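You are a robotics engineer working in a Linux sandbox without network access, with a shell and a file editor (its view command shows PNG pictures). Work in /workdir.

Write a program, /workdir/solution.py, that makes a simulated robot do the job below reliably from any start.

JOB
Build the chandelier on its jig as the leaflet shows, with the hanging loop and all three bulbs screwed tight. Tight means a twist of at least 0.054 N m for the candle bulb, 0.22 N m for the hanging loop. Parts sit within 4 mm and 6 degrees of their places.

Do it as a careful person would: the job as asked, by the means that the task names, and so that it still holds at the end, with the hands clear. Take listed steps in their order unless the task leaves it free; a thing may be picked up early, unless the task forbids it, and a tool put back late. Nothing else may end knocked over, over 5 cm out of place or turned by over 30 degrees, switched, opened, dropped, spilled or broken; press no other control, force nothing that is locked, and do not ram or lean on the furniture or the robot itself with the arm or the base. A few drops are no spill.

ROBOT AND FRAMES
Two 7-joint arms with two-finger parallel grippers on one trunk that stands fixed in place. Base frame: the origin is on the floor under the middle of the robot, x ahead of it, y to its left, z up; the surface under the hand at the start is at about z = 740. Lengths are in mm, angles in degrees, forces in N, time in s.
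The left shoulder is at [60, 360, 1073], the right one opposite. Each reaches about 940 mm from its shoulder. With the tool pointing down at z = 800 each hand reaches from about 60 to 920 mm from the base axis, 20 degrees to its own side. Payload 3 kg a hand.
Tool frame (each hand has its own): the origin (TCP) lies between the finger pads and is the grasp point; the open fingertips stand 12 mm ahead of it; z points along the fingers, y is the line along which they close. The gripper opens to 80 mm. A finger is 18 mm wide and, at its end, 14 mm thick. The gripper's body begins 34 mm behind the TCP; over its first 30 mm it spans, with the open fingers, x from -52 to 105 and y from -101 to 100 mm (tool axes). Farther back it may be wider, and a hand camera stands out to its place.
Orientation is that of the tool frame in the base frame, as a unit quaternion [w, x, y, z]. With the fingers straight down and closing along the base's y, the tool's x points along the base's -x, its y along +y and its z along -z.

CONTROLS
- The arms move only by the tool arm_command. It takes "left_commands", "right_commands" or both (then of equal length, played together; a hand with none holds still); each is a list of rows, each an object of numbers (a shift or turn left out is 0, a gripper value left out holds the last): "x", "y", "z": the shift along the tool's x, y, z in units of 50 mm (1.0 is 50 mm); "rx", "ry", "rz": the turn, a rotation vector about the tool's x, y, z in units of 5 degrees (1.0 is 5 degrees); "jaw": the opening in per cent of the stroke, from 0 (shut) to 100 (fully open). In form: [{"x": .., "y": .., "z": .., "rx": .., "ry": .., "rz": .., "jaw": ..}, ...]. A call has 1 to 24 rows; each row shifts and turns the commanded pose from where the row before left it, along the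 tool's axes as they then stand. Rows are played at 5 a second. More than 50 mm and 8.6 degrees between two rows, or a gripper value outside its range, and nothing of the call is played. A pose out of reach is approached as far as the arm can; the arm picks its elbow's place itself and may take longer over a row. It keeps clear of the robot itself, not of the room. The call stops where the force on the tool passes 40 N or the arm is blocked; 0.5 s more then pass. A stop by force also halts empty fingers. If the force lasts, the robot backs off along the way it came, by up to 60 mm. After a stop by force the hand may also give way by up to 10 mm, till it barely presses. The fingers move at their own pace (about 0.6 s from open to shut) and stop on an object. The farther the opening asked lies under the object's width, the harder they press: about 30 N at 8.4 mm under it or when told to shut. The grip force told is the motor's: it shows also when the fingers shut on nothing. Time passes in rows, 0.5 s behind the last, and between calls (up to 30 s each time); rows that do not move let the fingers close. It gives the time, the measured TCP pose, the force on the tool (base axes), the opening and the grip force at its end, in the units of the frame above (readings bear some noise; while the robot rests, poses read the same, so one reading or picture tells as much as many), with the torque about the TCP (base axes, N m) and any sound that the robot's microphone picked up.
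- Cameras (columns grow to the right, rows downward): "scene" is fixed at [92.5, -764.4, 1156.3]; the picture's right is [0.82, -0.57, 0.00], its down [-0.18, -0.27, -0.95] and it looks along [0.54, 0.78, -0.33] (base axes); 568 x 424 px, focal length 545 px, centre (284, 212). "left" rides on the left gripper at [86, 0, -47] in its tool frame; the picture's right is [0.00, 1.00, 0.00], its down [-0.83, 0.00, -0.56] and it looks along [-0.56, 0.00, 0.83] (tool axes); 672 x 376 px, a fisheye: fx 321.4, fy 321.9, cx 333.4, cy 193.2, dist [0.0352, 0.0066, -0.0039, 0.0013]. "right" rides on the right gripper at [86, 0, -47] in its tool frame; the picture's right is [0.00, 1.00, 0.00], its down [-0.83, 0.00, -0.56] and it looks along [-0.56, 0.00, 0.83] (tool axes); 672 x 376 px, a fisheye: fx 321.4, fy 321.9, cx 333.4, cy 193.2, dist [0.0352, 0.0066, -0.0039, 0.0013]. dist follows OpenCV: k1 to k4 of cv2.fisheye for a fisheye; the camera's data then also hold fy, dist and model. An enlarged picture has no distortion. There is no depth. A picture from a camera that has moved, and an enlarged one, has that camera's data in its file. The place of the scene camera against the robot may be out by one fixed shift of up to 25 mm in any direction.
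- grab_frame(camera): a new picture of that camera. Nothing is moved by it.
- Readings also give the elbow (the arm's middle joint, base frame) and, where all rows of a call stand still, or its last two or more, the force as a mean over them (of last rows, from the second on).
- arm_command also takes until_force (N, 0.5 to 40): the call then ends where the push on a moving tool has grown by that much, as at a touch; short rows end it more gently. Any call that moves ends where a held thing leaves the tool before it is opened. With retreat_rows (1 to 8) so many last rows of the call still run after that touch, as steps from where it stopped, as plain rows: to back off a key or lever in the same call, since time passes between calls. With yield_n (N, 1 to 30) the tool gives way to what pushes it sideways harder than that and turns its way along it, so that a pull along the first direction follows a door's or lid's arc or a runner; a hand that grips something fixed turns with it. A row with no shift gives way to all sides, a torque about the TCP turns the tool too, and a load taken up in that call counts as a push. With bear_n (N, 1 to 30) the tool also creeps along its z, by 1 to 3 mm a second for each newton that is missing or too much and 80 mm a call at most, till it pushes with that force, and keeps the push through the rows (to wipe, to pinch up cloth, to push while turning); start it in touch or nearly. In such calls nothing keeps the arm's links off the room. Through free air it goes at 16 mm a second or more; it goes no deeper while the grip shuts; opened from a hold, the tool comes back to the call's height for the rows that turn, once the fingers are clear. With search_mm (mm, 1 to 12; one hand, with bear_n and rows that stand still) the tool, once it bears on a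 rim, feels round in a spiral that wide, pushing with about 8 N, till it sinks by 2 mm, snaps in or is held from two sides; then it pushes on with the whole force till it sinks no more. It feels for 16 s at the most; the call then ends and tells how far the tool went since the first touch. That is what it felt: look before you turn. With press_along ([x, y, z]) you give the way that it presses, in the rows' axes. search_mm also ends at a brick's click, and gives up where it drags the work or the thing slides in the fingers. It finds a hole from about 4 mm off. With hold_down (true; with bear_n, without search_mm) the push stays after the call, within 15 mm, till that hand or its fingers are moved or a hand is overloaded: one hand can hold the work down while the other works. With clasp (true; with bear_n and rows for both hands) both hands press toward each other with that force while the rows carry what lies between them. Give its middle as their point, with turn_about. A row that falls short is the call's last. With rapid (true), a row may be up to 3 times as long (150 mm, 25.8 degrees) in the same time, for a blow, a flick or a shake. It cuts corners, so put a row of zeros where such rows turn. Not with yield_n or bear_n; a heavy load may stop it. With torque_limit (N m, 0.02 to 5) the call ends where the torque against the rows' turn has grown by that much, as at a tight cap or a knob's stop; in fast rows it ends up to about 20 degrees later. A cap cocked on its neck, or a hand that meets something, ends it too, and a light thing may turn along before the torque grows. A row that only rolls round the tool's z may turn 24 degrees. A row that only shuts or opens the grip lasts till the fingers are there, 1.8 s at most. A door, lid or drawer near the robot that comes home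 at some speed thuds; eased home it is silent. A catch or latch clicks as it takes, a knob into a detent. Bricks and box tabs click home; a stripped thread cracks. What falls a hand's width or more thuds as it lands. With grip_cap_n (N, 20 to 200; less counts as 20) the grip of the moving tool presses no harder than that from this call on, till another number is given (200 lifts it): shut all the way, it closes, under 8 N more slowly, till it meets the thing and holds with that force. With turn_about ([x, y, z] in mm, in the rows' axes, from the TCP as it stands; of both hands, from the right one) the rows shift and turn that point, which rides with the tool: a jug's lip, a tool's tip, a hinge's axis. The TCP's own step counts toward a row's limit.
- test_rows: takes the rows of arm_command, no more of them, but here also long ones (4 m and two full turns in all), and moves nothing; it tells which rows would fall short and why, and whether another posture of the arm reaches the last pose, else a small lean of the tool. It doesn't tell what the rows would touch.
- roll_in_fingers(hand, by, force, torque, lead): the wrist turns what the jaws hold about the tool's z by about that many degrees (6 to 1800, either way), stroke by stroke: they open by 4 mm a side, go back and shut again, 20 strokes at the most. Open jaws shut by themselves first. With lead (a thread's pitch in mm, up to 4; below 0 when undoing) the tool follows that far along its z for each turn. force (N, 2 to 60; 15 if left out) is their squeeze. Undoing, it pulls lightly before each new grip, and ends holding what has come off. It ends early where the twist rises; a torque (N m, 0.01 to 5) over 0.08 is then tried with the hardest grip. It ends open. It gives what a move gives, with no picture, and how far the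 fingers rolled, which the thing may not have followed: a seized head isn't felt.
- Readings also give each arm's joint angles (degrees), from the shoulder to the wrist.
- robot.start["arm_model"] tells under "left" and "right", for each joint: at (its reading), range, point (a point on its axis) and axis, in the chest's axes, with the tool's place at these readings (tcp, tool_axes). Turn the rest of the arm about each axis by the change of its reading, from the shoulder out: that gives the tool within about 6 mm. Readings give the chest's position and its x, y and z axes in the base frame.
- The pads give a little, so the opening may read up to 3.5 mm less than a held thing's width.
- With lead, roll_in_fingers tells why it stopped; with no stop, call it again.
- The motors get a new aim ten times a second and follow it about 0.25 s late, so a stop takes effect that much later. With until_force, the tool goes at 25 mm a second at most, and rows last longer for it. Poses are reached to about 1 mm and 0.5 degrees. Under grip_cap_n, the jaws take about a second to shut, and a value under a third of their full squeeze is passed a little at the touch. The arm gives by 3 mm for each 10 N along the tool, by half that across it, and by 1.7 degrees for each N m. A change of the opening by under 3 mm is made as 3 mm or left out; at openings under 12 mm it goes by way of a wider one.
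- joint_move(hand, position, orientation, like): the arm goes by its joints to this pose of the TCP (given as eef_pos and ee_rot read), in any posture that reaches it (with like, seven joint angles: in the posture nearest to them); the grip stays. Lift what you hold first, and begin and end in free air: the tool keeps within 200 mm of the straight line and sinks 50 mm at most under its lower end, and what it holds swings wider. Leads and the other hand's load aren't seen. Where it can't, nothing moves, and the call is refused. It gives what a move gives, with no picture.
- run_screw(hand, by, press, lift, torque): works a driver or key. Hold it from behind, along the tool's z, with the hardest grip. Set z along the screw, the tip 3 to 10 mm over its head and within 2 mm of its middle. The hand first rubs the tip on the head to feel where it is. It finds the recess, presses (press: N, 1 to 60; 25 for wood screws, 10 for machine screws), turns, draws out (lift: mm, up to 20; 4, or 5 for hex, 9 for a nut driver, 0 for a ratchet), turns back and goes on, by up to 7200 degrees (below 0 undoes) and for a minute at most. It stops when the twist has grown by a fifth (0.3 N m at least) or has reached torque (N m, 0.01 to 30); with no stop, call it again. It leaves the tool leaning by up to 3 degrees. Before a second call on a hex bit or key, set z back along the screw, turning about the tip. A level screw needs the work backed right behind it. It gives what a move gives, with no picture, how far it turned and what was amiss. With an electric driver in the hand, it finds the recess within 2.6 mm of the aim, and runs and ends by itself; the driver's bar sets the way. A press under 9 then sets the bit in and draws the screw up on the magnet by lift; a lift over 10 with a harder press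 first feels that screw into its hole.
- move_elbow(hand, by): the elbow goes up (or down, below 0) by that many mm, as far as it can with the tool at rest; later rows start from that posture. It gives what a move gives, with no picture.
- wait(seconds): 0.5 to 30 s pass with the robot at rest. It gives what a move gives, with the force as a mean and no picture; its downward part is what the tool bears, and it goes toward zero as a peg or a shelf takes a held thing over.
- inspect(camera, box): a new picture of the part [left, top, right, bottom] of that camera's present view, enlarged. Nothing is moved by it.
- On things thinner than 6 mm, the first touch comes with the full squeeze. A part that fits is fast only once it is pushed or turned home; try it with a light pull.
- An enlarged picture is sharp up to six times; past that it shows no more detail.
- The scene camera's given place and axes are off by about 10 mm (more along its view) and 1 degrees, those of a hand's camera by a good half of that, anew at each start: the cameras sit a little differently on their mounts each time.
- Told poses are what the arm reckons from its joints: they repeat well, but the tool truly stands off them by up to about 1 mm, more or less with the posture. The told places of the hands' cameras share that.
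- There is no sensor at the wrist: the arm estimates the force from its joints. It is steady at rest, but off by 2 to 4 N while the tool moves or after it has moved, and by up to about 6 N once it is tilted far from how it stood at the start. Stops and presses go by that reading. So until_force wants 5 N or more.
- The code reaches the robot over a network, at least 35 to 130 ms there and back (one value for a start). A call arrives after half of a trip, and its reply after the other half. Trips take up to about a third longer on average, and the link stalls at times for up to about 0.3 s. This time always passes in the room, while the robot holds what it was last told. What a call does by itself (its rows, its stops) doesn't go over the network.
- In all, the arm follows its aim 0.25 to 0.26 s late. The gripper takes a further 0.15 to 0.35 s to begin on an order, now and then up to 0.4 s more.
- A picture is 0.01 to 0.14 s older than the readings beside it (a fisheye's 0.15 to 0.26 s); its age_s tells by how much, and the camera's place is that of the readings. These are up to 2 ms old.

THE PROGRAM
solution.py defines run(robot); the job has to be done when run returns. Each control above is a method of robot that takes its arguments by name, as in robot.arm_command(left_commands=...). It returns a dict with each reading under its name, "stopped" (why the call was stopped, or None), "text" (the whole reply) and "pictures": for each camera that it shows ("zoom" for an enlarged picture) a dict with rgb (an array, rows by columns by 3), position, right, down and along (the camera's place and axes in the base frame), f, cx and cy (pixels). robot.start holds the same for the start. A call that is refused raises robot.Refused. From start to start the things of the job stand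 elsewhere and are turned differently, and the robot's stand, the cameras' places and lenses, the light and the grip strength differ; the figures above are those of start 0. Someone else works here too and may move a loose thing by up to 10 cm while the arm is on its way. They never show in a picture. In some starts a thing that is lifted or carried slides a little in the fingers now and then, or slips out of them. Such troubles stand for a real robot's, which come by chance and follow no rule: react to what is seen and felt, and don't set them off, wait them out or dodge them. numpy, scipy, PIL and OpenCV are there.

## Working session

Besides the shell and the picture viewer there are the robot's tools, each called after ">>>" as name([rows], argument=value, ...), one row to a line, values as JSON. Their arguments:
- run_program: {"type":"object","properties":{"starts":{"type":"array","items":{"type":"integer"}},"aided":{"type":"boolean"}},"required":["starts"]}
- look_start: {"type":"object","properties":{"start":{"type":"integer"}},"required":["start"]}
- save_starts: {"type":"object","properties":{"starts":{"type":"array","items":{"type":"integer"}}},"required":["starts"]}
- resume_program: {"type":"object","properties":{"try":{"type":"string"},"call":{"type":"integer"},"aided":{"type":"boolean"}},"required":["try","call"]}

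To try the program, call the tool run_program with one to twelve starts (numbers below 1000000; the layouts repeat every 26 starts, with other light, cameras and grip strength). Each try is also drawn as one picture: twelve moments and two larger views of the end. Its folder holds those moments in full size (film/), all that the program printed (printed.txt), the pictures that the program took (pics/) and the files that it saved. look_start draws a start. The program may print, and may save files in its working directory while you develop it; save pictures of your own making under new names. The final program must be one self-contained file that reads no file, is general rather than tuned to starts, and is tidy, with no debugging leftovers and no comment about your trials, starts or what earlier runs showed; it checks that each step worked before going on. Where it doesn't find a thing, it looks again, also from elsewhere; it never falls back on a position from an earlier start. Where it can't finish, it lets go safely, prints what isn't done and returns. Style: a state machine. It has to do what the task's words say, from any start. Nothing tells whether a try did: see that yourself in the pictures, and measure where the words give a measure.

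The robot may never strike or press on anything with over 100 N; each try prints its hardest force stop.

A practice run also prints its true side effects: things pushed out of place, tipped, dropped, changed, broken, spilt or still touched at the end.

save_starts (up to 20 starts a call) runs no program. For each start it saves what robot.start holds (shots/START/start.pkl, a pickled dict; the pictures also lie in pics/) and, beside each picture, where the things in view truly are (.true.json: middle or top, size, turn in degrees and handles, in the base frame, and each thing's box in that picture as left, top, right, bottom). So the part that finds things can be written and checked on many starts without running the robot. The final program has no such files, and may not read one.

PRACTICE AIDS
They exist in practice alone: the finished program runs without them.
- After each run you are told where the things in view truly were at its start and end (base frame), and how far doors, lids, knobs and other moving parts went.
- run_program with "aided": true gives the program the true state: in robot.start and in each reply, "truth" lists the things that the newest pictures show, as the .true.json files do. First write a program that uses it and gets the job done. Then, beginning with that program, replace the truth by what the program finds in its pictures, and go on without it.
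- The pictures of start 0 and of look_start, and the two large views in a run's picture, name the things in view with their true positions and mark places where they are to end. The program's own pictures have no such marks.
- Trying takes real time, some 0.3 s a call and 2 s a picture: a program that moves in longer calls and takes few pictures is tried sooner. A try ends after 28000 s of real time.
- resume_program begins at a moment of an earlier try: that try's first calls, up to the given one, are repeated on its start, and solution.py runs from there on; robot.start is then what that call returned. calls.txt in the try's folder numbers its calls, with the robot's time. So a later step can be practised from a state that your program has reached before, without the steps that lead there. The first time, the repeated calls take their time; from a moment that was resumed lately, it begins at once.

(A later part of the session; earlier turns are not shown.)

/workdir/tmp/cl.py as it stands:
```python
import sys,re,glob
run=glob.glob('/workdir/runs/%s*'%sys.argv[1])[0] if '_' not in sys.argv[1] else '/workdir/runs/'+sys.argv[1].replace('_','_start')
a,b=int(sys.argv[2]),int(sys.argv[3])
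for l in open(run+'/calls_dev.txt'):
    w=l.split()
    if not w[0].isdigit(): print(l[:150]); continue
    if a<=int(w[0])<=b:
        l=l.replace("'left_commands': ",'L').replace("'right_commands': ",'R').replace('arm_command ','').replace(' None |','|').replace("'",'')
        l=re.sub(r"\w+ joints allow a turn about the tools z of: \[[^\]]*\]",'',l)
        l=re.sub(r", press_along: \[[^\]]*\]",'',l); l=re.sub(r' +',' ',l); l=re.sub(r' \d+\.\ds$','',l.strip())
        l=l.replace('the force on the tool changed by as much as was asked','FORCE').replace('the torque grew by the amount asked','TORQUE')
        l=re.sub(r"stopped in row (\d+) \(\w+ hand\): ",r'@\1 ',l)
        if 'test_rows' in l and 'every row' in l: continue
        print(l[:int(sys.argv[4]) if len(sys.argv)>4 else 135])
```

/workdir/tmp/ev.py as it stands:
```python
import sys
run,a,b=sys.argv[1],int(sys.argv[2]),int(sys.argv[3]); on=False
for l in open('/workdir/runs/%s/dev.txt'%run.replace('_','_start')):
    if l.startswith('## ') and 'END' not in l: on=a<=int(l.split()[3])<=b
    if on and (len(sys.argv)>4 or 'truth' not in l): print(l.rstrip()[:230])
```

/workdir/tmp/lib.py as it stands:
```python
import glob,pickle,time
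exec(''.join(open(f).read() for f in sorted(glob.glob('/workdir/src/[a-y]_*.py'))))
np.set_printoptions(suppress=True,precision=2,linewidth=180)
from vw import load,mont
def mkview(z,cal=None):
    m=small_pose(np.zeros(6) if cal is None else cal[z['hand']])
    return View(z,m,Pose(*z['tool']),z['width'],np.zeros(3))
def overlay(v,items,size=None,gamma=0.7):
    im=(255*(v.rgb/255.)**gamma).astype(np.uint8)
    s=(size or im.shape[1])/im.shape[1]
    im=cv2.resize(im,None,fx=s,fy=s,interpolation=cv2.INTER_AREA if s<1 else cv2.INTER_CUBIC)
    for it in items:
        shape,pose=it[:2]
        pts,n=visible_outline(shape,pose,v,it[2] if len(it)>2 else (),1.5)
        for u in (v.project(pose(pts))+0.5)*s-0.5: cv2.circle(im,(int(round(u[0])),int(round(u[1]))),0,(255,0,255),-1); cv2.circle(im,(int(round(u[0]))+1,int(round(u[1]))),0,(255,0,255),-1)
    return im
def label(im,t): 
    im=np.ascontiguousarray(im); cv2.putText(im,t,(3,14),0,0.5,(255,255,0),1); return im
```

```bash
cd /workdir/tmp && python3 ev.py 039_59 1330 1620 t | grep -v "score 0.00" | cut -c1-200 | head -70; python3 cl.py 039_59 1345 1358 170; python3 t13.py 039 | cut -c1-170
```

```text
## plan call 1341 t 2083.5 shade
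   PLAN shade [ 510.9 -239.5  739.9] right az -170 tilt 0 Hold(height=96, width=54) right seat 3.5
## fetch call 1341 t 2083.5 shade
   fit shade [1348] at [ 510.7 -238.1  740. ] d [-0.2  1.4  0.1] r [-0. -0. -0.] score 0.68
   fit shade [1354] at [ 510.3 -238.2  776.3] d [-0.   0.3  1.3] r [-0.  -0.2  0. ] score 0.70
   fit shade [1354] at [ 509.9 -238.2  777.3] d [-0.4  0.2  2.2] r [-0.1  0.1 -0. ] score 0.72
   truth [([511.0, -238.0, 830.0], -44.0, 0), ([633.0, -100.0, 876.0], 126.0, 0), ([448.0, 7.0, 877.0], 151.0, 0)]
## insert call 1354 t 2101.3 shade
## recover call 1356 t 2103.5 shade TROUBLE: the right arm did not get through: stopped in row 5 (right hand): the held thing left the tool; the commanded pose is now the measured one
## search call 1357 t 2104.6 shade
   fit shade [1363, 1369, 1376, 1381] at [ 445.9 -206.2  820.2] d [-0.4  0.  -0.8] r [0.4 0.1 0. ] score 0.23
   fit shade [1363, 1369, 1376, 1381] at [ 445.9 -206.3  825. ] d [-0.3 -0.1  0. ] r [0.2 0.1 0. ] score 0.23
   fit shade [1363, 1369, 1376, 1381] at [ 445.8 -206.7  827.6] d [-0.4 -0.5 -1.4] r [-0.   0.1 -0. ] score 0.23
   fit shade [1363, 1369, 1376, 1381] at [ 445.8 -206.4  831. ] d [-0.5 -0.2 -2. ] r [0.4 0.1 0. ] score 0.20
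   fit shade [1363, 1369, 1376, 1381] at [ 446.  -206.2  837.8] d [-0.2 -0.   0.8] r [ 0.6 -0.2  0. ] score 0.20
   fit shade [1363, 1369, 1376, 1381] at [ 445.9 -206.3  840.9] d [-0.3 -0.1 -0.1] r [0.2 0.  0. ] score 0.20
   fit shade [1363, 1369, 1376, 1381] at [ 446.  -206.3  845.8] d [-0.2 -0.1  0.8] r [ 0.2 -0.1  0. ] score 0.19
   fit shade [1363, 1369, 1376, 1381] at [ 446.  -206.5  848.4] d [-0.2 -0.3 -0.6] r [-0.2 -0.1 -0. ] score 0.18
   fit shade [1363, 1369, 1376, 1381] at [ 445.8 -206.3  853.6] d [-0.4 -0.1  0.6] r [-0.4  0.1 -0. ] score 0.17
   fit shade [1363, 1369, 1376, 1381] at [ 445.9 -206.4  856. ] d [-0.3 -0.2 -1. ] r [ 0.4 -0.2  0. ] score 0.17
   fit shade [1363, 1369, 1376, 1381] at [ 445.8 -206.3  859.8] d [-0.5 -0.1 -1.2] r [ 0.3 -0.   0. ] score 0.16
   fit shade [1363, 1369, 1376, 1381] at [ 445.7 -206.3  864.8] d [-0.5 -0.1 -0.2] r [0.1 0.1 0. ] score 0.15
   fit shade [1363, 1369, 1376, 1381] at [ 445.7 -206.1  870.3] d [-0.5  0.1  1.3] r [-0.1  0.2  0. ] score 0.14
   fit shade [1363, 1369, 1376, 1381] at [ 445.6 -206.5  872.7] d [-0.7 -0.2 -0.3] r [-0.5  0.3 -0. ] score 0.15
   fit shade [1363, 1369, 1376, 1381] at [ 445.6 -206.   877.5] d [-0.6  0.2  0.5] r [-0.3  0.4 -0. ] score 0.15
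   fit shade [1363, 1369, 1376, 1381] at [ 445.7 -205.9  880.8] d [-0.5  0.3 -0.2] r [-0.2  0.3  0. ] score 0.14
   fit shade [1363, 1369, 1376, 1381] at [ 445.5 -206.2  883.9] d [-0.7  0.1 -1.1] r [-0.4  0.7  0. ] score 0.14
   fit shade [1363, 1369, 1376, 1381] at [ 445.7 -206.   890. ] d [-0.5  0.2  1. ] r [-0.3  0.3  0. ] score 0.15
   fit shade [1363, 1369, 1376, 1381] at [ 445.6 -206.1  893.6] d [-0.7  0.1  0.6] r [-0.4  0.7 -0. ] score 0.17
   fit shade [1363, 1369, 1376, 1381] at [ 445.8 -206.2  895.7] d [-0.4  0.1 -1.3] r [-0.4  0.7 -0. ] score 0.16
   fit shade [1363, 1369, 1376, 1381] at [ 445.8 -206.1  899.6] d [-0.5  0.1 -1.4] r [-0.4  0.6 -0. ] score 0.15
   fit shade [1363, 1369, 1376, 1381] at [ 445.8 -206.   904.5] d [-0.4  0.2 -0.5] r [-0.3  0.6  0. ] score 0.15
   fit shade [1363, 1369, 1376, 1381] at [ 446.2 -206.3  908.1] d [-0.1 -0.1 -0.9] r [-0.5  0.4 -0. ] score 0.14
   fit shade [1363, 1369, 1376, 1381] at [ 446.  -206.   913.6] d [-0.2  0.2  0.6] r [-0.3  0.5 -0. ] score 0.12
   fit shade [1363, 1369, 1376, 1381] at [ 446.  -206.2  918. ] d [-0.3  0.   1. ] r [-0.5  0.5 -0. ] score 0.13
   fit shade [1363, 1369, 1376, 1381] at [ 446.1 -206.3  922.1] d [-0.2 -0.1  1.1] r [-0.6  0.4 -0. ] score 0.13
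   fit shade [1363, 1369, 1376, 1381] at [ 446.4 -206.1  923.7] d [ 0.2  0.1 -1.3] r [-0.4  0.1 -0. ] score 0.13
   fit shade [1363, 1369, 1376, 1381] at [ 446.5 -205.9  928.9] d [ 0.3  0.3 -0.1] r [-0.3  0.1 -0. ] score 0.14
   fit shade [1381, 1376, 1363, 1369] at [ 549.4 -329.7  740. ] d [-3.5  1.6 -0. ] r [-0.  0. -0.] score 0.14
   fit shade [1369, 1381, 1363, 1376] at [640.6 -67.7 740. ] d [ 0.7 -0.4  0. ] r [-0.  0.  0.] score 0.20
   fit shade [1369, 1381, 1363, 1376] at [636.4 -98.2 740. ] d [-0.5 -0.9 -0. ] r [-0. -0.  0.] score 0.19
   fit shade [1381, 1376, 1363, 1369] at [ 541.4 -253.9  765.9] d [-2.  -0.8 -1.1] r [-1.1 -0.2  1.5] score 0.27
   fit shade [1381, 1376, 1363, 1369] at [ 541.2 -303.7  767.5] d [-1.9 -0.1  0.5] r [0.4 0.1 2. ] score 0.16
   fit shade [1381, 1376, 1363, 1369] at [ 536.9 -219.5  767.3] d [2.5 0.7 0.3] r [ 0.2  0.  -2.4] score 0.17
## survey call 1382 t 2139.5 shade
   fit shade [1436, 1430, 1395, 1454, 1442, 1448] at [ 539.3 -277.8  740. ] d [-1.6 -0.5  0. ] r [ 0. -0.  0.] score 0.29
   fit shade [1400, 1406, 1395, 1430, 1417, 1411] at [566.8 152.1 740. ] d [ 1.8  0.4 -0. ] r [-0.  0. -0.] score 0.17
   fit shade [1430, 1395, 1400, 1436, 1406, 1442] at [ 636.2 -101.6  740. ] d [-3.7  1.7 -0. ] r [-0. -0. -0.] score 0.24
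   fit shade [1411, 1417, 1454] at [177.6 282.4 768.1] d [ 0.6 -1.3  1.1] r [0.  1.2 1.1] score 0.24
   fit shade [1436, 1430, 1395, 1442, 1454, 1448] at [ 550.9 -234.6  767. ] d [1.6 0.6 0. ] r [ 0.4  0.1 -1.1] score 0.26
   fit shade [1454, 1417, 1448, 1411] at [ 174.6 -166.9  766.6] d [-2.3 -0.6 -0.4] r [-0.  -0.4  0.2] score 0.30
## survey call 1455 t 2241.1 shade
   fit shade [1467, 1503, 1509, 1472, 1527, 1478] at [ 630.2 -101.5  740. ] d [-0.7  1.8 -0. ] r [-0. -0. -0.] score 0.27
   fit shade [1467, 1503, 1509, 1472, 1527, 1521] at [ 650.9 -117.4  740. ] d [-1.   0.9 -0. ] r [-0.  0. -0.] score 0.19
   fit shade [1472, 1503, 1489, 1478, 1483, 1467] at [571.1 109.6 740. ] d [ 0.2 -0.2 -0. ] r [-0. -0.  0.] score 0.21
   fit shade [1472, 1478, 1483, 1489, 1503, 1467] at [575.1 168.5 767.5] d [-1.  -0.5  0.5] r [-0.6  0.2 -0.5] score 0.21
   fit shade [1472, 1503, 1478, 1489, 1483, 1467] at [572.8 187.4 767. ] d [-0.3 -1.  -0. ] r [-0.1 -0.   0.9] score 0.19
   fit shade [1472, 1503, 1467, 1478, 1489, 1527] at [638.3 189.4 765.9] d [-1.7  0.7 -1.1] r [-0.9 -0.   0.9] score 0.28
## survey call 1528 t 2341.6 shade
   fit shade [1547, 1580, 1542, 1565, 1558, 1586] at [445.    8.1 740. ] d [ 0.1  0.4 -0. ] r [-0. -0. -0.] score 0.24
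   fit shade [1547, 1553, 1580, 1542, 1558, 1586] at [559.1 103.6 740. ] d [-2.9  2.9  0. ] r [-0. -0. -0.] score 0.30
   fit shade [1580, 1547, 1542, 1586, 1553, 1565] at [ 635.8 -101.5  740. ] d [-1.1 -1.2  0. ] r [-0. -0.  0.] score 0.24
   fit shade [1553, 1547, 1580, 1542, 1558, 1586] at [559.5 188.3 767. ] d [-2.4 -0.4 -0. ] r [-0.  -0.   0.1] score 0.32
   fit shade [1553, 1547, 1580, 1542, 1558, 1586] at [640.  281.9 767. ] d [0.1 0.2 0. ] r [ 0.1 -0.  -1.3] score 0.26
   fit shade [1553, 1547, 1580, 1542, 1558, 1586] at [576.5 188.3 767.2] d [ 0.4 -0.   0.2] r [ 0.3  0.1 -0.1] score 0.19
## give_up call 1606 t 2450.3 shade TROUBLE: not found: shade
## END 2460.3 131.706492586
1345 2091.1 {R12} p [ 510.7 -239.4 937.2] F [ 0.3 -0.2 0.1] M [0.12, 0.02, 0.16] w 71.6 0.1 None q [6, -2, 10, 142, 0, 40, 5] e [131, -339, 1391] |
1346 2092.2 joint_move {hand: right, position: [510.7, -239.4, 937.2], orientation: [-0.0030003450595239086, -0.08801012174603465, 0.9961145597619377, -0.0010001150198413
1347 2094.1 {R6} p [ 510.9 -239.2 881. ] F [ 0.2 -0.3 0.1] M [0.05, 0.01, 0.0] w 71.6 0.0 None q [6, 6, 9, 144, -2, 30, 7] e [172, -336, 1379] |
1348 inspect {camera: right, box: [245, 76, 444, 341]}
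1349 2095.3 {R1, until_force: 12} p [ 510.9 -238.9 875.6] F [ 0.1 -0.6 1. ] M [0.25, 0.08, 0.15] w 71.6 0.1 None q [5, 7, 9, 144, -1, 30, 6] e [177, -335, 1377] |
1350 2096.1 {R1, until_force: 12} p [ 511. -237.3 871.4] F [-0.8 -0.2 0.9] M [0.17, -0.01, 0.15] w 71.6 0.0 None q [6, 8, 9, 144, -3, 29, 8] e [180, -335, 1376] |
1351 2098.3 {R8, until_force: 8} p [ 510.3 -238.4 834.1] F [-0.7 0.3 -0.9] M [0.11, 0.02, 0.03] w 71.6 0.0 None q [6, 13, 8, 144, -5, 23, 9] e [210, -332, 1362] |
1352 2100.1 {R1} p [ 510. -238.4 834. ] F [-0.8 0.2 -0.9] M [0.14, 0.03, 0.03] w 53.2 32.8 None q [6, 13, 8, 144, -5, 23, 9] e [210, -332, 1362] |
1353 2101.3 {R3} p [ 509.6 -238.6 869.1] F [ 0. 0. -1.9] M [0.07, 0.2, -0.02] w 53.2 32.7 None q [6, 8, 9, 144, -3, 28, 8] e [181, -335, 1375] |
1354 inspect {camera: right, box: [221, 106, 475, 376]}
1356 2103.5 {R12} p [ 508.8 -238.1 996.8] F [-0.9 -0.6 -0.3] M [0.07, -0.02, 0.1] w 0.0 5.0 @5 the held thing left the tool; the commanded pose is now the measured one q 
1357 2104.6 wait {seconds: 0.5} p [ 508.9 -238. 997. ] F [-0.6 -0.6 -0.2] M [0.06, -0.04, 0.11] w 0.0 25.8 None q [6, -9, 9, 140, 2, 48, 3] e [91, -343, 1398] |
039_start52 496 loop dz -2.2 -0.12 -0.04 -0.01 -0.01 0.05 0.01 -0.08 0.52 0.44 n 16 | at [557.7 49.9 951.6]  0.30 plan
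039_start52 896 bulb dz 5.0 -0.05 -0.01 0.04 0.04 0.00 0.00 -0.01 0.49 0.42* n 11 | at [683.2 44.3 869.7]  0.21 plan
039_start52 1066 bulb dz 7.1 0.03 0.02* -0.02* -0.09* -0.05 -0.02 0.05 0.46 0.41 n 9 | at [494.6 -53.6 868.9]  0.20 plan
039_start52 1190 bulb dz 11.3 0.03* 0.13* 0.01* -0.04 -0.02 -0.01 0.40 0.52* n 8 | at [500. 156.8 868.1]  0.39 true_up
039_start53 528 loop dz -2.3 -0.01 -0.02 0.14 0.05 0.00 -0.04 0.08 0.47 0.54 n 14 | at [ 505.3 -101.4 951.6]  0.44 plan
039_start53 865 bulb dz 8.0 -0.01 0.02* 0.03* -0.05 0.02 -0.04 -0.01 0.53* 0.59* n 10 | at [ 633.9 -106.2 870. ]  0.15 plan
039_start53 985 bulb dz 7.7 -0.01* -0.08* -0.04* 0.01* 0.10* -0.07 -0.04 0.71 0.42 n 10 | at [450. 8.9 863.8]  0.65 plan
039_start53 1115 bulb dz 7.7 -0.08 -0.07* -0.07 0.00 0.00 0.20 0.53 n 7 | at [ 441.9 -204.1 868.9]  0.27 true_up
039_start56 511 loop dz -0.8 -0.01 -0.15 -0.06 0.02 0.01 -0.04 0.10 0.37 0.39 n 14 | at [608.7 49.9 952.8]  0.41 plan
039_start56 977 bulb dz 8.7 0.01 0.05 -0.06 0.02 -0.02 0.01 0.07 0.32 0.31 n 10 | at [731.7 43.2 862.8]  0.90 plan
039_start56 1107 bulb dz 10.6 -0.03 0.00 -0.04 0.03 -0.03 0.07 0.03 0.51* 0.54 n 11 | at [550.5 160.9 863.1]  0.72 plan
039_start56 1260 bulb dz 7.5 -0.02 -0.04* -0.06 -0.08 -0.02 0.00 0.02 0.48 0.42 n 10 | at [542. -53. 869.2]  0.20 true_up
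039_start57 469 loop dz 0.9 0.04 -0.01 0.00 0.02 0.03 0.01 0.16 0.57 0.63 n 14 | at [658.3 -0. 953.2]  0.32 plan
039_start57 924 bulb dz 7.2 -0.02 -0.02 0.01 0.00 0.00 -0.06 0.03 0.34 0.32 n 15 | at [784.9 -6.3 863.1]  0.84 plan
039_start57 1095 bulb dz 6.9 -0.04 -0.02 -0.09 0.01 0.39 0.48 n 6 | at [595. 105.1 868.1]  0.39 plan
039_start57 1260 bulb dz 6.2 0.01 -0.02 0.01 -0.01 0.05 0.06 -0.06 0.54* 0.54 n 10 | at [ 593.1 -104.1 869.7]  0.22 true_up
039_start58 468 loop dz -1.2 0.02 0.01 -0.05 0.05 0.03 0.09 -0.10 0.42* 0.73 n 14 | at [604.8 -1.3 950.4]  0.44 plan
039_start58 905 bulb dz 7.7 -0.13* -0.11* -0.21 -0.18 -0.01 -0.01 -0.28 0.59 0.49* n 12 | at [734.6 -0.8 864.9]  0.48 plan
039_start58 1046 bulb dz 6.9 0.02 -0.01 0.08 0.05 0.24 -0.06* 0.80* 0.46* n 8 | at [548.5 104.4 868.5]  0.38 plan
039_start58 1215 bulb dz 9.9 0.07 -0.04 0.00 0.00* -0.24 0.13 -0.09 0.35 0.44 n 9 | at [ 544.3 -102.9 867.6]  0.33 true_up
039_start59 521 loop dz 0.2 0.01 0.03 0.03 0.01 0.08 0.09 0.26 0.55 0.65 n 15 | at [ 513.7 -101.1 950.2]  0.41 plan
039_start59 925 bulb dz 7.8 -0.06 -0.07 -0.01 -0.05* -0.04 -0.19 -0.13* 0.47 0.59 n 10 | at [ 632.2 -105.1 870.4]  0.13 plan
039_start59 1049 bulb dz 8.0 0.04 -0.14 0.09* 0.03* 0.03 0.01 0.00 0.52 0.52 n 10 | at [448.3 9. 862.9]  0.74 plan
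039_start59 1175 bulb dz 10.3 -0.02 -0.03 -0.05 -0.02 -0.07 -0.01 -0.01 0.40 0.58 n 9 | at [ 442.6 -204. 863. ]  0.86 true_up
```

View /workdir/runs/039_start59/film.png

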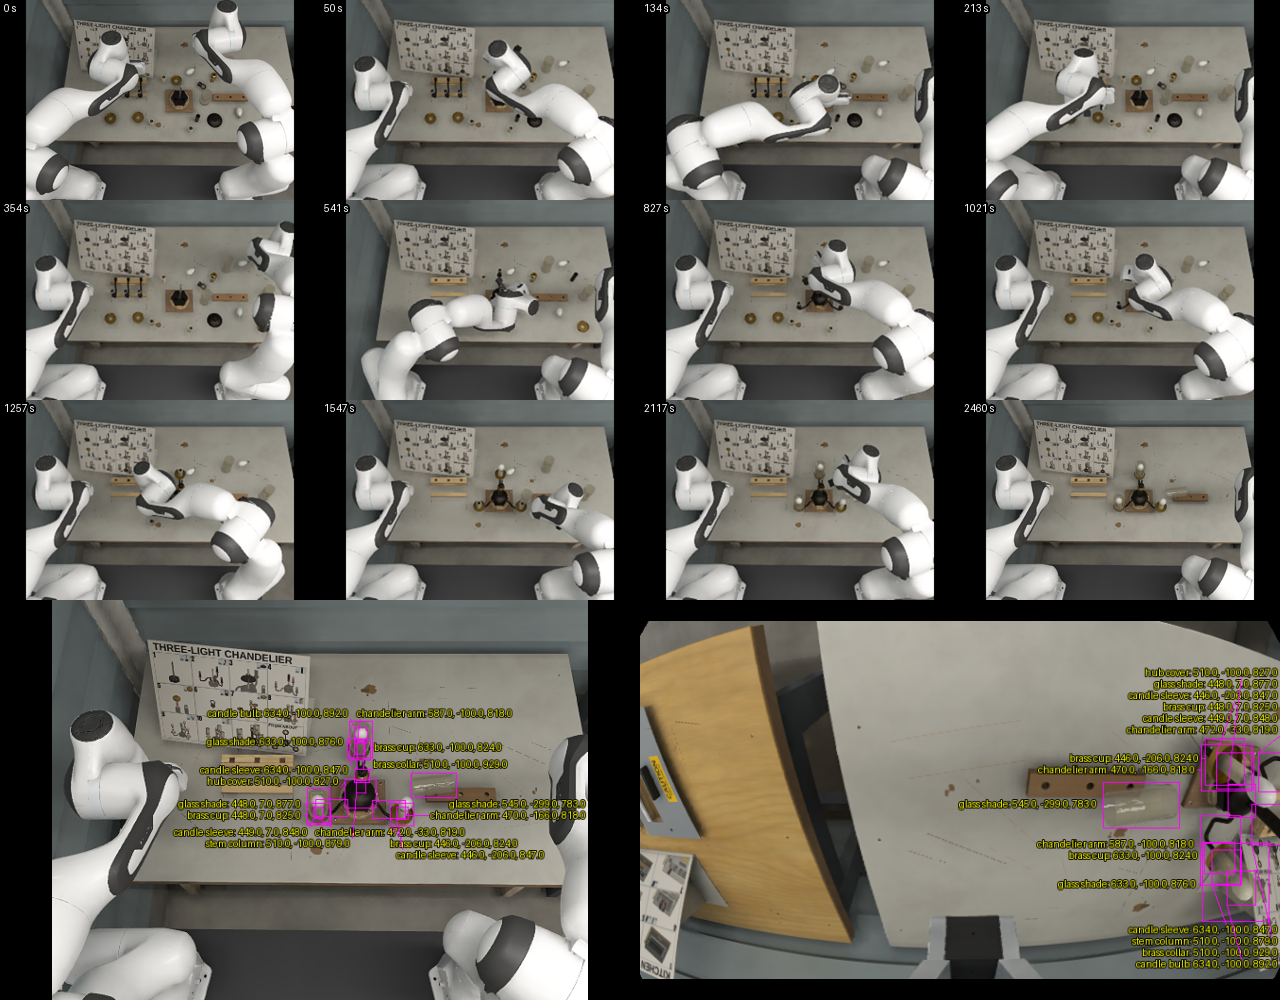

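```bash
cd /workdir/tmp && python3 ev.py 039_53 350 385 t | cut -c1-170; python3 cl.py 039_53 361 367 150; python3 ev.py 039_53 1050 1085 | cut -c1-170; python3 ev.py 039_56 820 975 | cut -c1-170
```

```text
## recover call 365 t 520.2 cover TROUBLE: the fingers met something on the way to the cover
## plan call 366 t 521.3 cover
   PLAN cover [ 645.4 -219.1  741.1] right az 170 tilt 45 Hold(height=33.5, width=24) right seat 13.8
## fetch call 366 t 521.3 cover
   fit cover [373] at [ 645.8 -218.8  740.9] d [ 0.4  0.3 -0.2] r [-0. -0.  0.] score 0.76
   fit cover [379] at [ 645.8 -218.9  775.9] d [-0.3 -0.4 -0.3] r [-0.1 -0.1  0.1] score 0.73
   fit cover [379] at [ 645.8 -218.9  775.9] d [-0.3 -0.4 -0.3] r [-0.1 -0.1  0.1] score 0.73
   truth [([646.0, -218.0, 790.0], 4.0, 0)]
## insert call 379 t 534.6 cover
   fit cover [387] at [479.  -49.9 975.5] d [-0.8 -0.7  0.7] r [0.1 0.  0.1] score 0.75
   fit cover [387] at [479.  -49.9 975.5] d [-0.8 -0.7  0.7] r [0.1 0.  0.1] score 0.75
   fit hub [388] at [ 509.4 -100.3  740.2] d [-0.5  0.6  0. ] r [-0.1 -0.1 -0. ] score 0.81
   fit cover [399] at [509.5 -99.6 812.9] d [0.1 0.6 0.9] r [0.2 0.  0. ] score 0.69
   fit cover [399] at [509.5 -99.6 813. ] d [ 0.1  0.6 -2. ] r [0.1 0.  0. ] score 0.69
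   truth [([510.0, -99.0, 827.0], 134.0, 0)]
361 516.7 {R6} p [ 645.9 -220.6 799.6] F [ 0.6 -0.4 -0.8] M [0.05, 0.18, 0.08] w 42.5 0.0 None q [2, 45, 1, 96, 41, 70, 38] e [341, -349, 1239] |
362 inspect {camera: right, box: [213, 196, 446, 376]}
363 517.8 {R1, until_force: 12} p [ 644.8 -219.1 796.8] F [ 0.1 -0.5 -0.3] M [0.12, 0.14, -0.01] w 42.5 0.0 None q [2, 45, 1, 96, 41, 70, 37] e [342, 
364 518.7 {R1, until_force: 12} p [ 645.5 -218.8 790.6] F [ 0.3 -0.3 -0.6] M [0.13, 0.2, -0.06] w 42.5 0.1 None q [2, 46, 1, 95, 41, 69, 37] e [344, -
365 520.2 {R4, until_force: 8} p [ 645.8 -218.4 779.3] F [ 0.4 -1.8 -1. ] M [0.18, 0.13, -0.09] w 42.5 0.1 @4 FORCE; the commanded pose now lies on th
366 521.3 wait {seconds: 0.5} p [ 645.9 -218.4 779.6] F [ 0. -1.7 -0.4] M [0.26, 0.17, -0.16] w 42.5 0.1 None q [2, 47, 1, 95, 41, 68, 37] e [347, -34
367 522.7 {R3} p [ 645.2 -219.6 888.4] F [1.3 0.6 0.3] M [0.05, 0.15, 0.04] w 42.5 0.0 None q [2, 35, 1, 99, 40, 75, 42] e [308, -351, 1286] |
## plan call 1050 t 1610.3 bulb
   PLAN bulb [ 531.6 -505.5  760.3] right az 117 tilt 12 Hold(height=6, width=11) left seat 11.4
## fetch call 1050 t 1610.3 bulb
   fit bulb [1061] at [ 532.7 -502.2  763.7] d [1.  3.3 3.3] r [ 2.5  1.4 -0.6] score 0.74
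## recover call 1061 t 1625.7 bulb TROUBLE: there is no room for the hand at the bulb
## plan call 1062 t 1626.9 bulb
   PLAN bulb [ 532.7 -502.2  763.7] right az 116 tilt 24 Hold(height=6, width=11) left seat 17.4
## fetch call 1062 t 1626.9 bulb
   fit bulb [1068] at [ 532.9 -501.3  764. ] d [0.2 0.9 0.3] r [ 0.4  0.2 -0. ] score 0.81
   fit bulb [1074] at [ 533.1 -500.6  797.3] d [ 0.3  0.7 -0.9] r [-0.4 -0.2 -2.7] score 0.53
   fit bulb [1074] at [ 533.4 -501.9  796.4] d [ 0.7 -0.6 -1.8] r [-1.4 -0.7 -2.4] score 0.62
## hand_over call 1074 t 1639.0 bulb
   fit bulb [1084] at [359.3 -27.5 885.4] d [ 0.2 -0.3 -0.1] r [-0.6 -0.2  0.2] score 0.64
   fit bulb [1084] at [359.3 -29.1 885. ] d [ 0.1 -2.  -0.6] r [ 0.2  0.2 -0.4] score 0.67
   fit bulb [1092] at [359.5 -25.1 885.6] d [0.1 2.4 0.1] r [ 1.   0.4 -0.6] score 0.85
   fit bulb [1099] at [358.6 -25.3 885.5] d [-1.5 -0.2  0. ] r [-0.4 -0.   0. ] score 0.68
   fit bulb [1099] at [358.7 -25.5 885.5] d [-1.4 -0.3  0. ] r [-0.5 -0.1  0.1] score 0.69
## plan call 828 t 1212.3 sleeve
   PLAN bulb [380.7  -3.6 759.5] right az -148 tilt 0 Hold(height=6, width=11) left seat 6.1
## fetch call 828 t 1212.3 bulb
   fit bulb [842] at [380.1  -4.6 762.8] d [-0.6 -1.   3.3] r [-1.5  2.2  0.9] score 0.78
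   fit bulb [848] at [379.2  -4.4 796.2] d [-0.8  0.5 -0.6] r [-0.  -0.1  1.3] score 0.29
   fit bulb [848] at [380.   -3.9 793.4] d [ 0.1  1.  -3.4] r [-2.   2.5  0.9] score 0.38
## hand_over call 848 t 1239.8 bulb
   fit bulb [856] at [456.9 121.4 843.7] d [-0.7 -0.3 -2.2] r [-1.2  1.1 -1.1] score 0.35
   fit bulb [856] at [457.2 125.1 842.6] d [-0.4  3.4 -3.3] r [ 3.1  0.4 -0.5] score 0.49
   fit bulb [863] at [455.6 125.1 841.4] d [-1.6 -0.  -1.2] r [-0.8 -0.5  0.8] score 0.16
## recover call 863 t 1259.1 bulb TROUBLE: the left camera does not see the bulb
## hand_over call 864 t 1260.2 bulb
   fit bulb [874] at [407.7  49.8 843.5] d [-0.3  0.1 -0.1] r [0.3 0.  0. ] score 0.49
   fit bulb [874] at [407.8  51.7 843.9] d [-0.2  2.   0.3] r [1.8 0.1 0.1] score 0.53
   fit bulb [882] at [410.2  49.5 842.1] d [ 2.5 -0.4 -1.4] r [-0.9  0.6 -1.3] score 0.16
## recover call 882 t 1281.4 bulb TROUBLE: the left camera does not see the bulb
## hand_over call 883 t 1282.6 bulb
   fit bulb [895] at [408.1  50.  843.2] d [0.4 0.  0.1] r [ 0.1  0.1 -0.2] score 0.49
   fit bulb [895] at [408.1  50.9 843.3] d [0.4 0.9 0.2] r [ 2.7 -0.1 -0.4] score 0.55
   fit bulb [903] at [405.5  51.5 843.6] d [-2.6  0.6  0.3] r [-0.1 -0.9  1.5] score 0.19
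## recover call 903 t 1305.2 bulb TROUBLE: the left camera does not see the bulb
## put_back call 904 t 1306.4 bulb
   fit bulb [917] at [378.3 230.9 787.9] d [-0.1  0.1 -0. ] r [ 0.   0.  -0.4] score 0.46
   fit bulb [917] at [380.4 232.  792.4] d [1.9 1.2 4.5] r [ 0.7 -1.   1.2] score 0.46
   fit bulb [922] at [382.4 232.3 762.6] d [4.8 1.2 2.6] r [-1.2  2.   1.8] score 0.76
## plan call 922 t 1328.1 bulb
   PLAN bulb [382.4 232.3 762.6] right az -146 tilt 0 Hold(height=6, width=11) left seat 5.8
## fetch call 922 t 1328.1 bulb
   fit bulb [928] at [382.3 232.2 763.3] d [-0.1 -0.1  0.7] r [-0.5  0.7 -0.2] score 0.80
   fit bulb [934] at [381.5 232.7 797.4] d [-0.4  0.4 -0.3] r [-0.2  0.4  0.8] score 0.50
   fit bulb [934] at [383.4 234.2 796.1] d [ 1.5  1.8 -1.5] r [-1.2  1.8  0.1] score 0.61
## hand_over call 934 t 1339.8 bulb
   fit bulb [944] at [458.  122.4 846.7] d [-0.4 -0.1  0.4] r [-0.7  0.3 -0.2] score 0.63
   fit bulb [944] at [458.  122.3 846.7] d [-0.4 -0.2  0.4] r [-0.8  0.3 -0.2] score 0.63
   fit bulb [952] at [457.8 125.8 846.2] d [-0.2  3.4 -0.6] r [ 3.1 -0.  -0.1] score 0.82
   fit bulb [959] at [458.5 125.4 845.5] d [ 0.8 -0.6 -0.5] r [-0.5  0.  -0. ] score 0.64
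   fit bulb [959] at [458.5 125.  845.5] d [ 0.8 -0.9 -0.5] r [-0.5 -0.   0. ] score 0.66
## insert call 959 t 1369.0 bulb
   fit bulb [971] at [741.6  59.6 893. ] d [ 1.7  0.2 -0.6] r [-0.8 -0.8  0.2] score 0.74
   fit bulb [971] at [741.7  59.6 892.8] d [ 1.7  0.2 -0.7] r [-1.  -0.8  0.3] score 0.75
   fit arm [972] at [731.6  47.  761.6] d [0. 0. 0.] r [ 0. -0. -0.] score 0.82
```

```bash
cd /workdir/tmp && python3 show.py 039_start56 4 380 842 848 856 863 874 882 944 952; python3 cl.py 039_56 845 849 150; python3 ev.py 039_53 340 364 | cut -c1-170
```

```text
845 1237.5 {R8, until_force: 8} p [384.9 -1.8 758.1] F [ 1.3 -0.3 -0.7] M [0.12, 0.48, 0.05] w 29.2 0.0 None q [47, 27, 1, 138, -2, 15, 16] e [209, -2
846 1238.7 {R1} p [385. -1.8 758.2] F [ 1.5 -0.3 -0.6] M [0.13, 0.49, 0.06] w 9.6 29.2 None q [47, 27, 1, 138, -2, 15, 16] e [209, -200, 1316] |
847 1239.8 {R3} p [384.7 -1.8 792.3] F [ 0.2 -0.9 -2.2] M [0.3, 0.13, -0.03] w 9.6 29.4 None q [46, 22, 1, 139, -2, 19, 16] e [192, -219, 1336] |
848 inspect {camera: right, box: [251, 324, 414, 376]}
849 1240.9 {L1} p [ 402. 521.6 1079.6] F [ 1.8 -0.2 0.5] M [0.03, 0.32, 0.01] w 50.3 0.0 None q [-25, -30, 0, 147, 0, 63, -25] e [-21, 323, 1387] |
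## plan call 348 t 495.7 arm
   PLAN cover [ 645.4 -219.8  739.8] right az 120 tilt 45 Hold(height=33.5, width=24) right seat 13.8
## fetch call 348 t 495.7 cover
   fit cover [362] at [ 645.4 -219.1  741.1] d [0.  0.7 1.3] r [-0.  0. -0.] score 0.82
```

View /workdir/tmp/a.png

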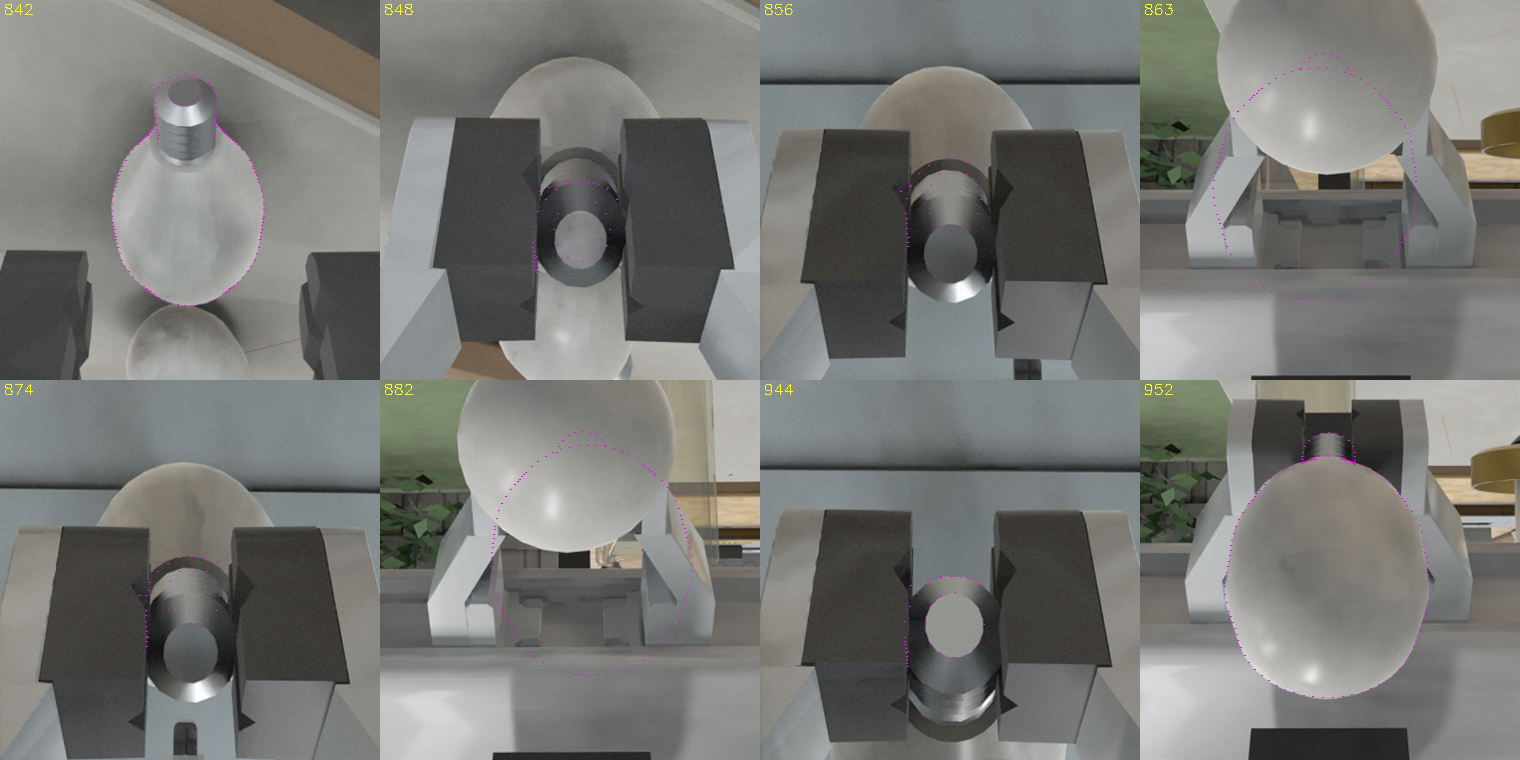

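```bash
cd /workdir/tmp && cat ../src/a_geometry.py | sed -n 1,133p; sed -n 1,45p ../src/g_calibration.py
```

```text
"""Builds the three-light chandelier on its jig, in the order of the leaflet.

Lengths are in mm, angles in degrees, forces in N. Parts are found and measured with the hand
cameras, by fitting the outlines of their known shapes to the pictures.
"""
import math
from collections import Counter, namedtuple
from enum import Enum, auto
from functools import lru_cache
from itertools import islice, product

import cv2
import numpy as np
from scipy import ndimage
from scipy.optimize import least_squares
from scipy.spatial import cKDTree
from scipy.spatial.transform import Rotation

UP = np.array([0.0, 0.0, 1.0])
HANDS = ("left", "right")


class StepFailed(Exception):
    """A step did not work; it may be tried again."""


class CannotFinish(Exception):
    """The job cannot go on."""


# ---------------------------------------------------------------------------------------------
# Geometry
# ---------------------------------------------------------------------------------------------

def vec(*values):
    return np.array(values, float)


def unit(v):
    v = np.asarray(v, float)
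    return v / np.maximum(np.linalg.norm(v, axis=-1, keepdims=True), 1e-9)


def across(v, axis):
    """The direction of what is left of v at right angles to the unit vector `axis`."""
    return unit(v - (v * axis).sum(-1, keepdims=True) * axis)


def turn(rotvec):
    return Rotation.from_rotvec(rotvec, degrees=True).as_matrix()


def turn_of(matrix):
    return Rotation.from_matrix(matrix).as_rotvec(degrees=True)


def rot_x(angle):
    return turn([angle, 0, 0])


def rot_y(angle):
    return turn([0, angle, 0])


def rot_z(angle):
    return turn([0, 0, angle])


def heading(angle):
    return vec(math.cos(math.radians(angle)), math.sin(math.radians(angle)), 0)


def bearing(v):
    return math.degrees(math.atan2(v[1], v[0]))


def wrap(angle, period=360.0):
    return (angle + period / 2) % period - period / 2


def angle_between(a, b):
    return math.degrees(math.acos(np.clip(unit(a) @ unit(b), -1, 1)))


def aligning(a, b):
    """The least turn that takes direction a to direction b."""
    return turn(unit(np.cross(a, b)) * angle_between(a, b))


def flat_distance(a, b):
    return math.hypot(a[0] - b[0], a[1] - b[1])


class Pose:
    """A place and an orientation; `a * b` chains two poses, `a(points)` maps points."""

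    def __init__(self, p=(0, 0, 0), R=None):
        self.p = np.array(p, float)
        self.R = np.eye(3) if R is None else np.array(R, float)

    def __mul__(self, other):
        return Pose(self(other.p), self.R @ other.R)

    def __call__(self, points):
        return np.asarray(points, float) @ self.R.T + self.p

    def inverse(self):
        return Pose(-self.R.T @ self.p, self.R.T)

    def shifted(self, by):
        return Pose(self.p + by, self.R)

    def turned(self, R, about):
        return Pose(about + R @ (self.p - about), R @ self.R)

    def toward(self, other, share):
        return Pose(self.p + share * (other.p - self.p),
                    turn(share * turn_of(other.R @ self.R.T)) @ self.R)

    @property
    def axis(self):
        return self.R[:, 2]


def small_pose(six):
    return Pose(six[:3], turn(six[3:]))


def tool_rotation(azimuth, tilt=0.0):
    """Fingers down, the camera's side toward `azimuth` and raised by `tilt`."""
    return rot_z(azimuth) @ np.diag([1.0, -1.0, -1.0]) @ rot_y(tilt)


# ---------------------------------------------------------------------------------------------
# Finding the jig and calibrating the cameras on it
# ---------------------------------------------------------------------------------------------

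HUB_MARKS = np.array([(*corner, HUB_TOP) for corner in HEXAGON.polygon] + [(0, 0, STEM_TOP)])
CALIBRATION_STANCES = ((50, 15), (0, -8), (0, 22), (-50, 5), (-90, 30), (-140, 15), (-180, 34))
ROUGH_SPREAD = (12, 12, 12, 2, 2, 2)
LOOKOUTS = ((380, -30), (260, -30), (380, -280), (380, 60))


def grid(xs, ys, step):
    lines = np.arange(*xs, step), np.arange(*ys, step), [TABLE]
    return np.stack(np.meshgrid(*lines), -1).reshape(-1, 3)


def stance_over(arm, point, height, azimuth, tilt):
    """A tool pose, `height` over the table, that looks at the point; it leans as far as it must."""
    about = np.cross(UP, heading(bearing(arm.shoulder - point)))
    for lean in (0, 8, 16, 24, 32):
        rotation = turn(lean * about) @ tool_rotation(azimuth, tilt)
        camera = Pose(R=rotation) * CAMERA
        distance = (point[2] - TABLE - height - camera.p[2]) / camera.axis[2]
        stance = Pose(point - distance * camera.axis - camera.p, rotation)
        if camera.axis[2] < -0.6 and arm.strain([stance])[0] < 2.5:
            return stance
    return None


def visit(shop, arm, point, height, azimuth, tilt):
    """Points the camera at the point, if the arm can; tells whether it does."""
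    stance = stance_over(arm, point, height, azimuth, tilt)
    if stance is None:
        return False
    try:
        shop.travel(arm, stance.shifted(UP * shop.headroom(arm, stance)))
    except StepFailed:
        return False
    arm.settle()
    return True


def best_match(shape, rests, places, views, step, spread):
    scores = scan(shape, rests, places, views, step)
    rest, place = np.unravel_index(scores.argmax(), scores.shape)
    guess = rests[rest].shifted(places[place])
```

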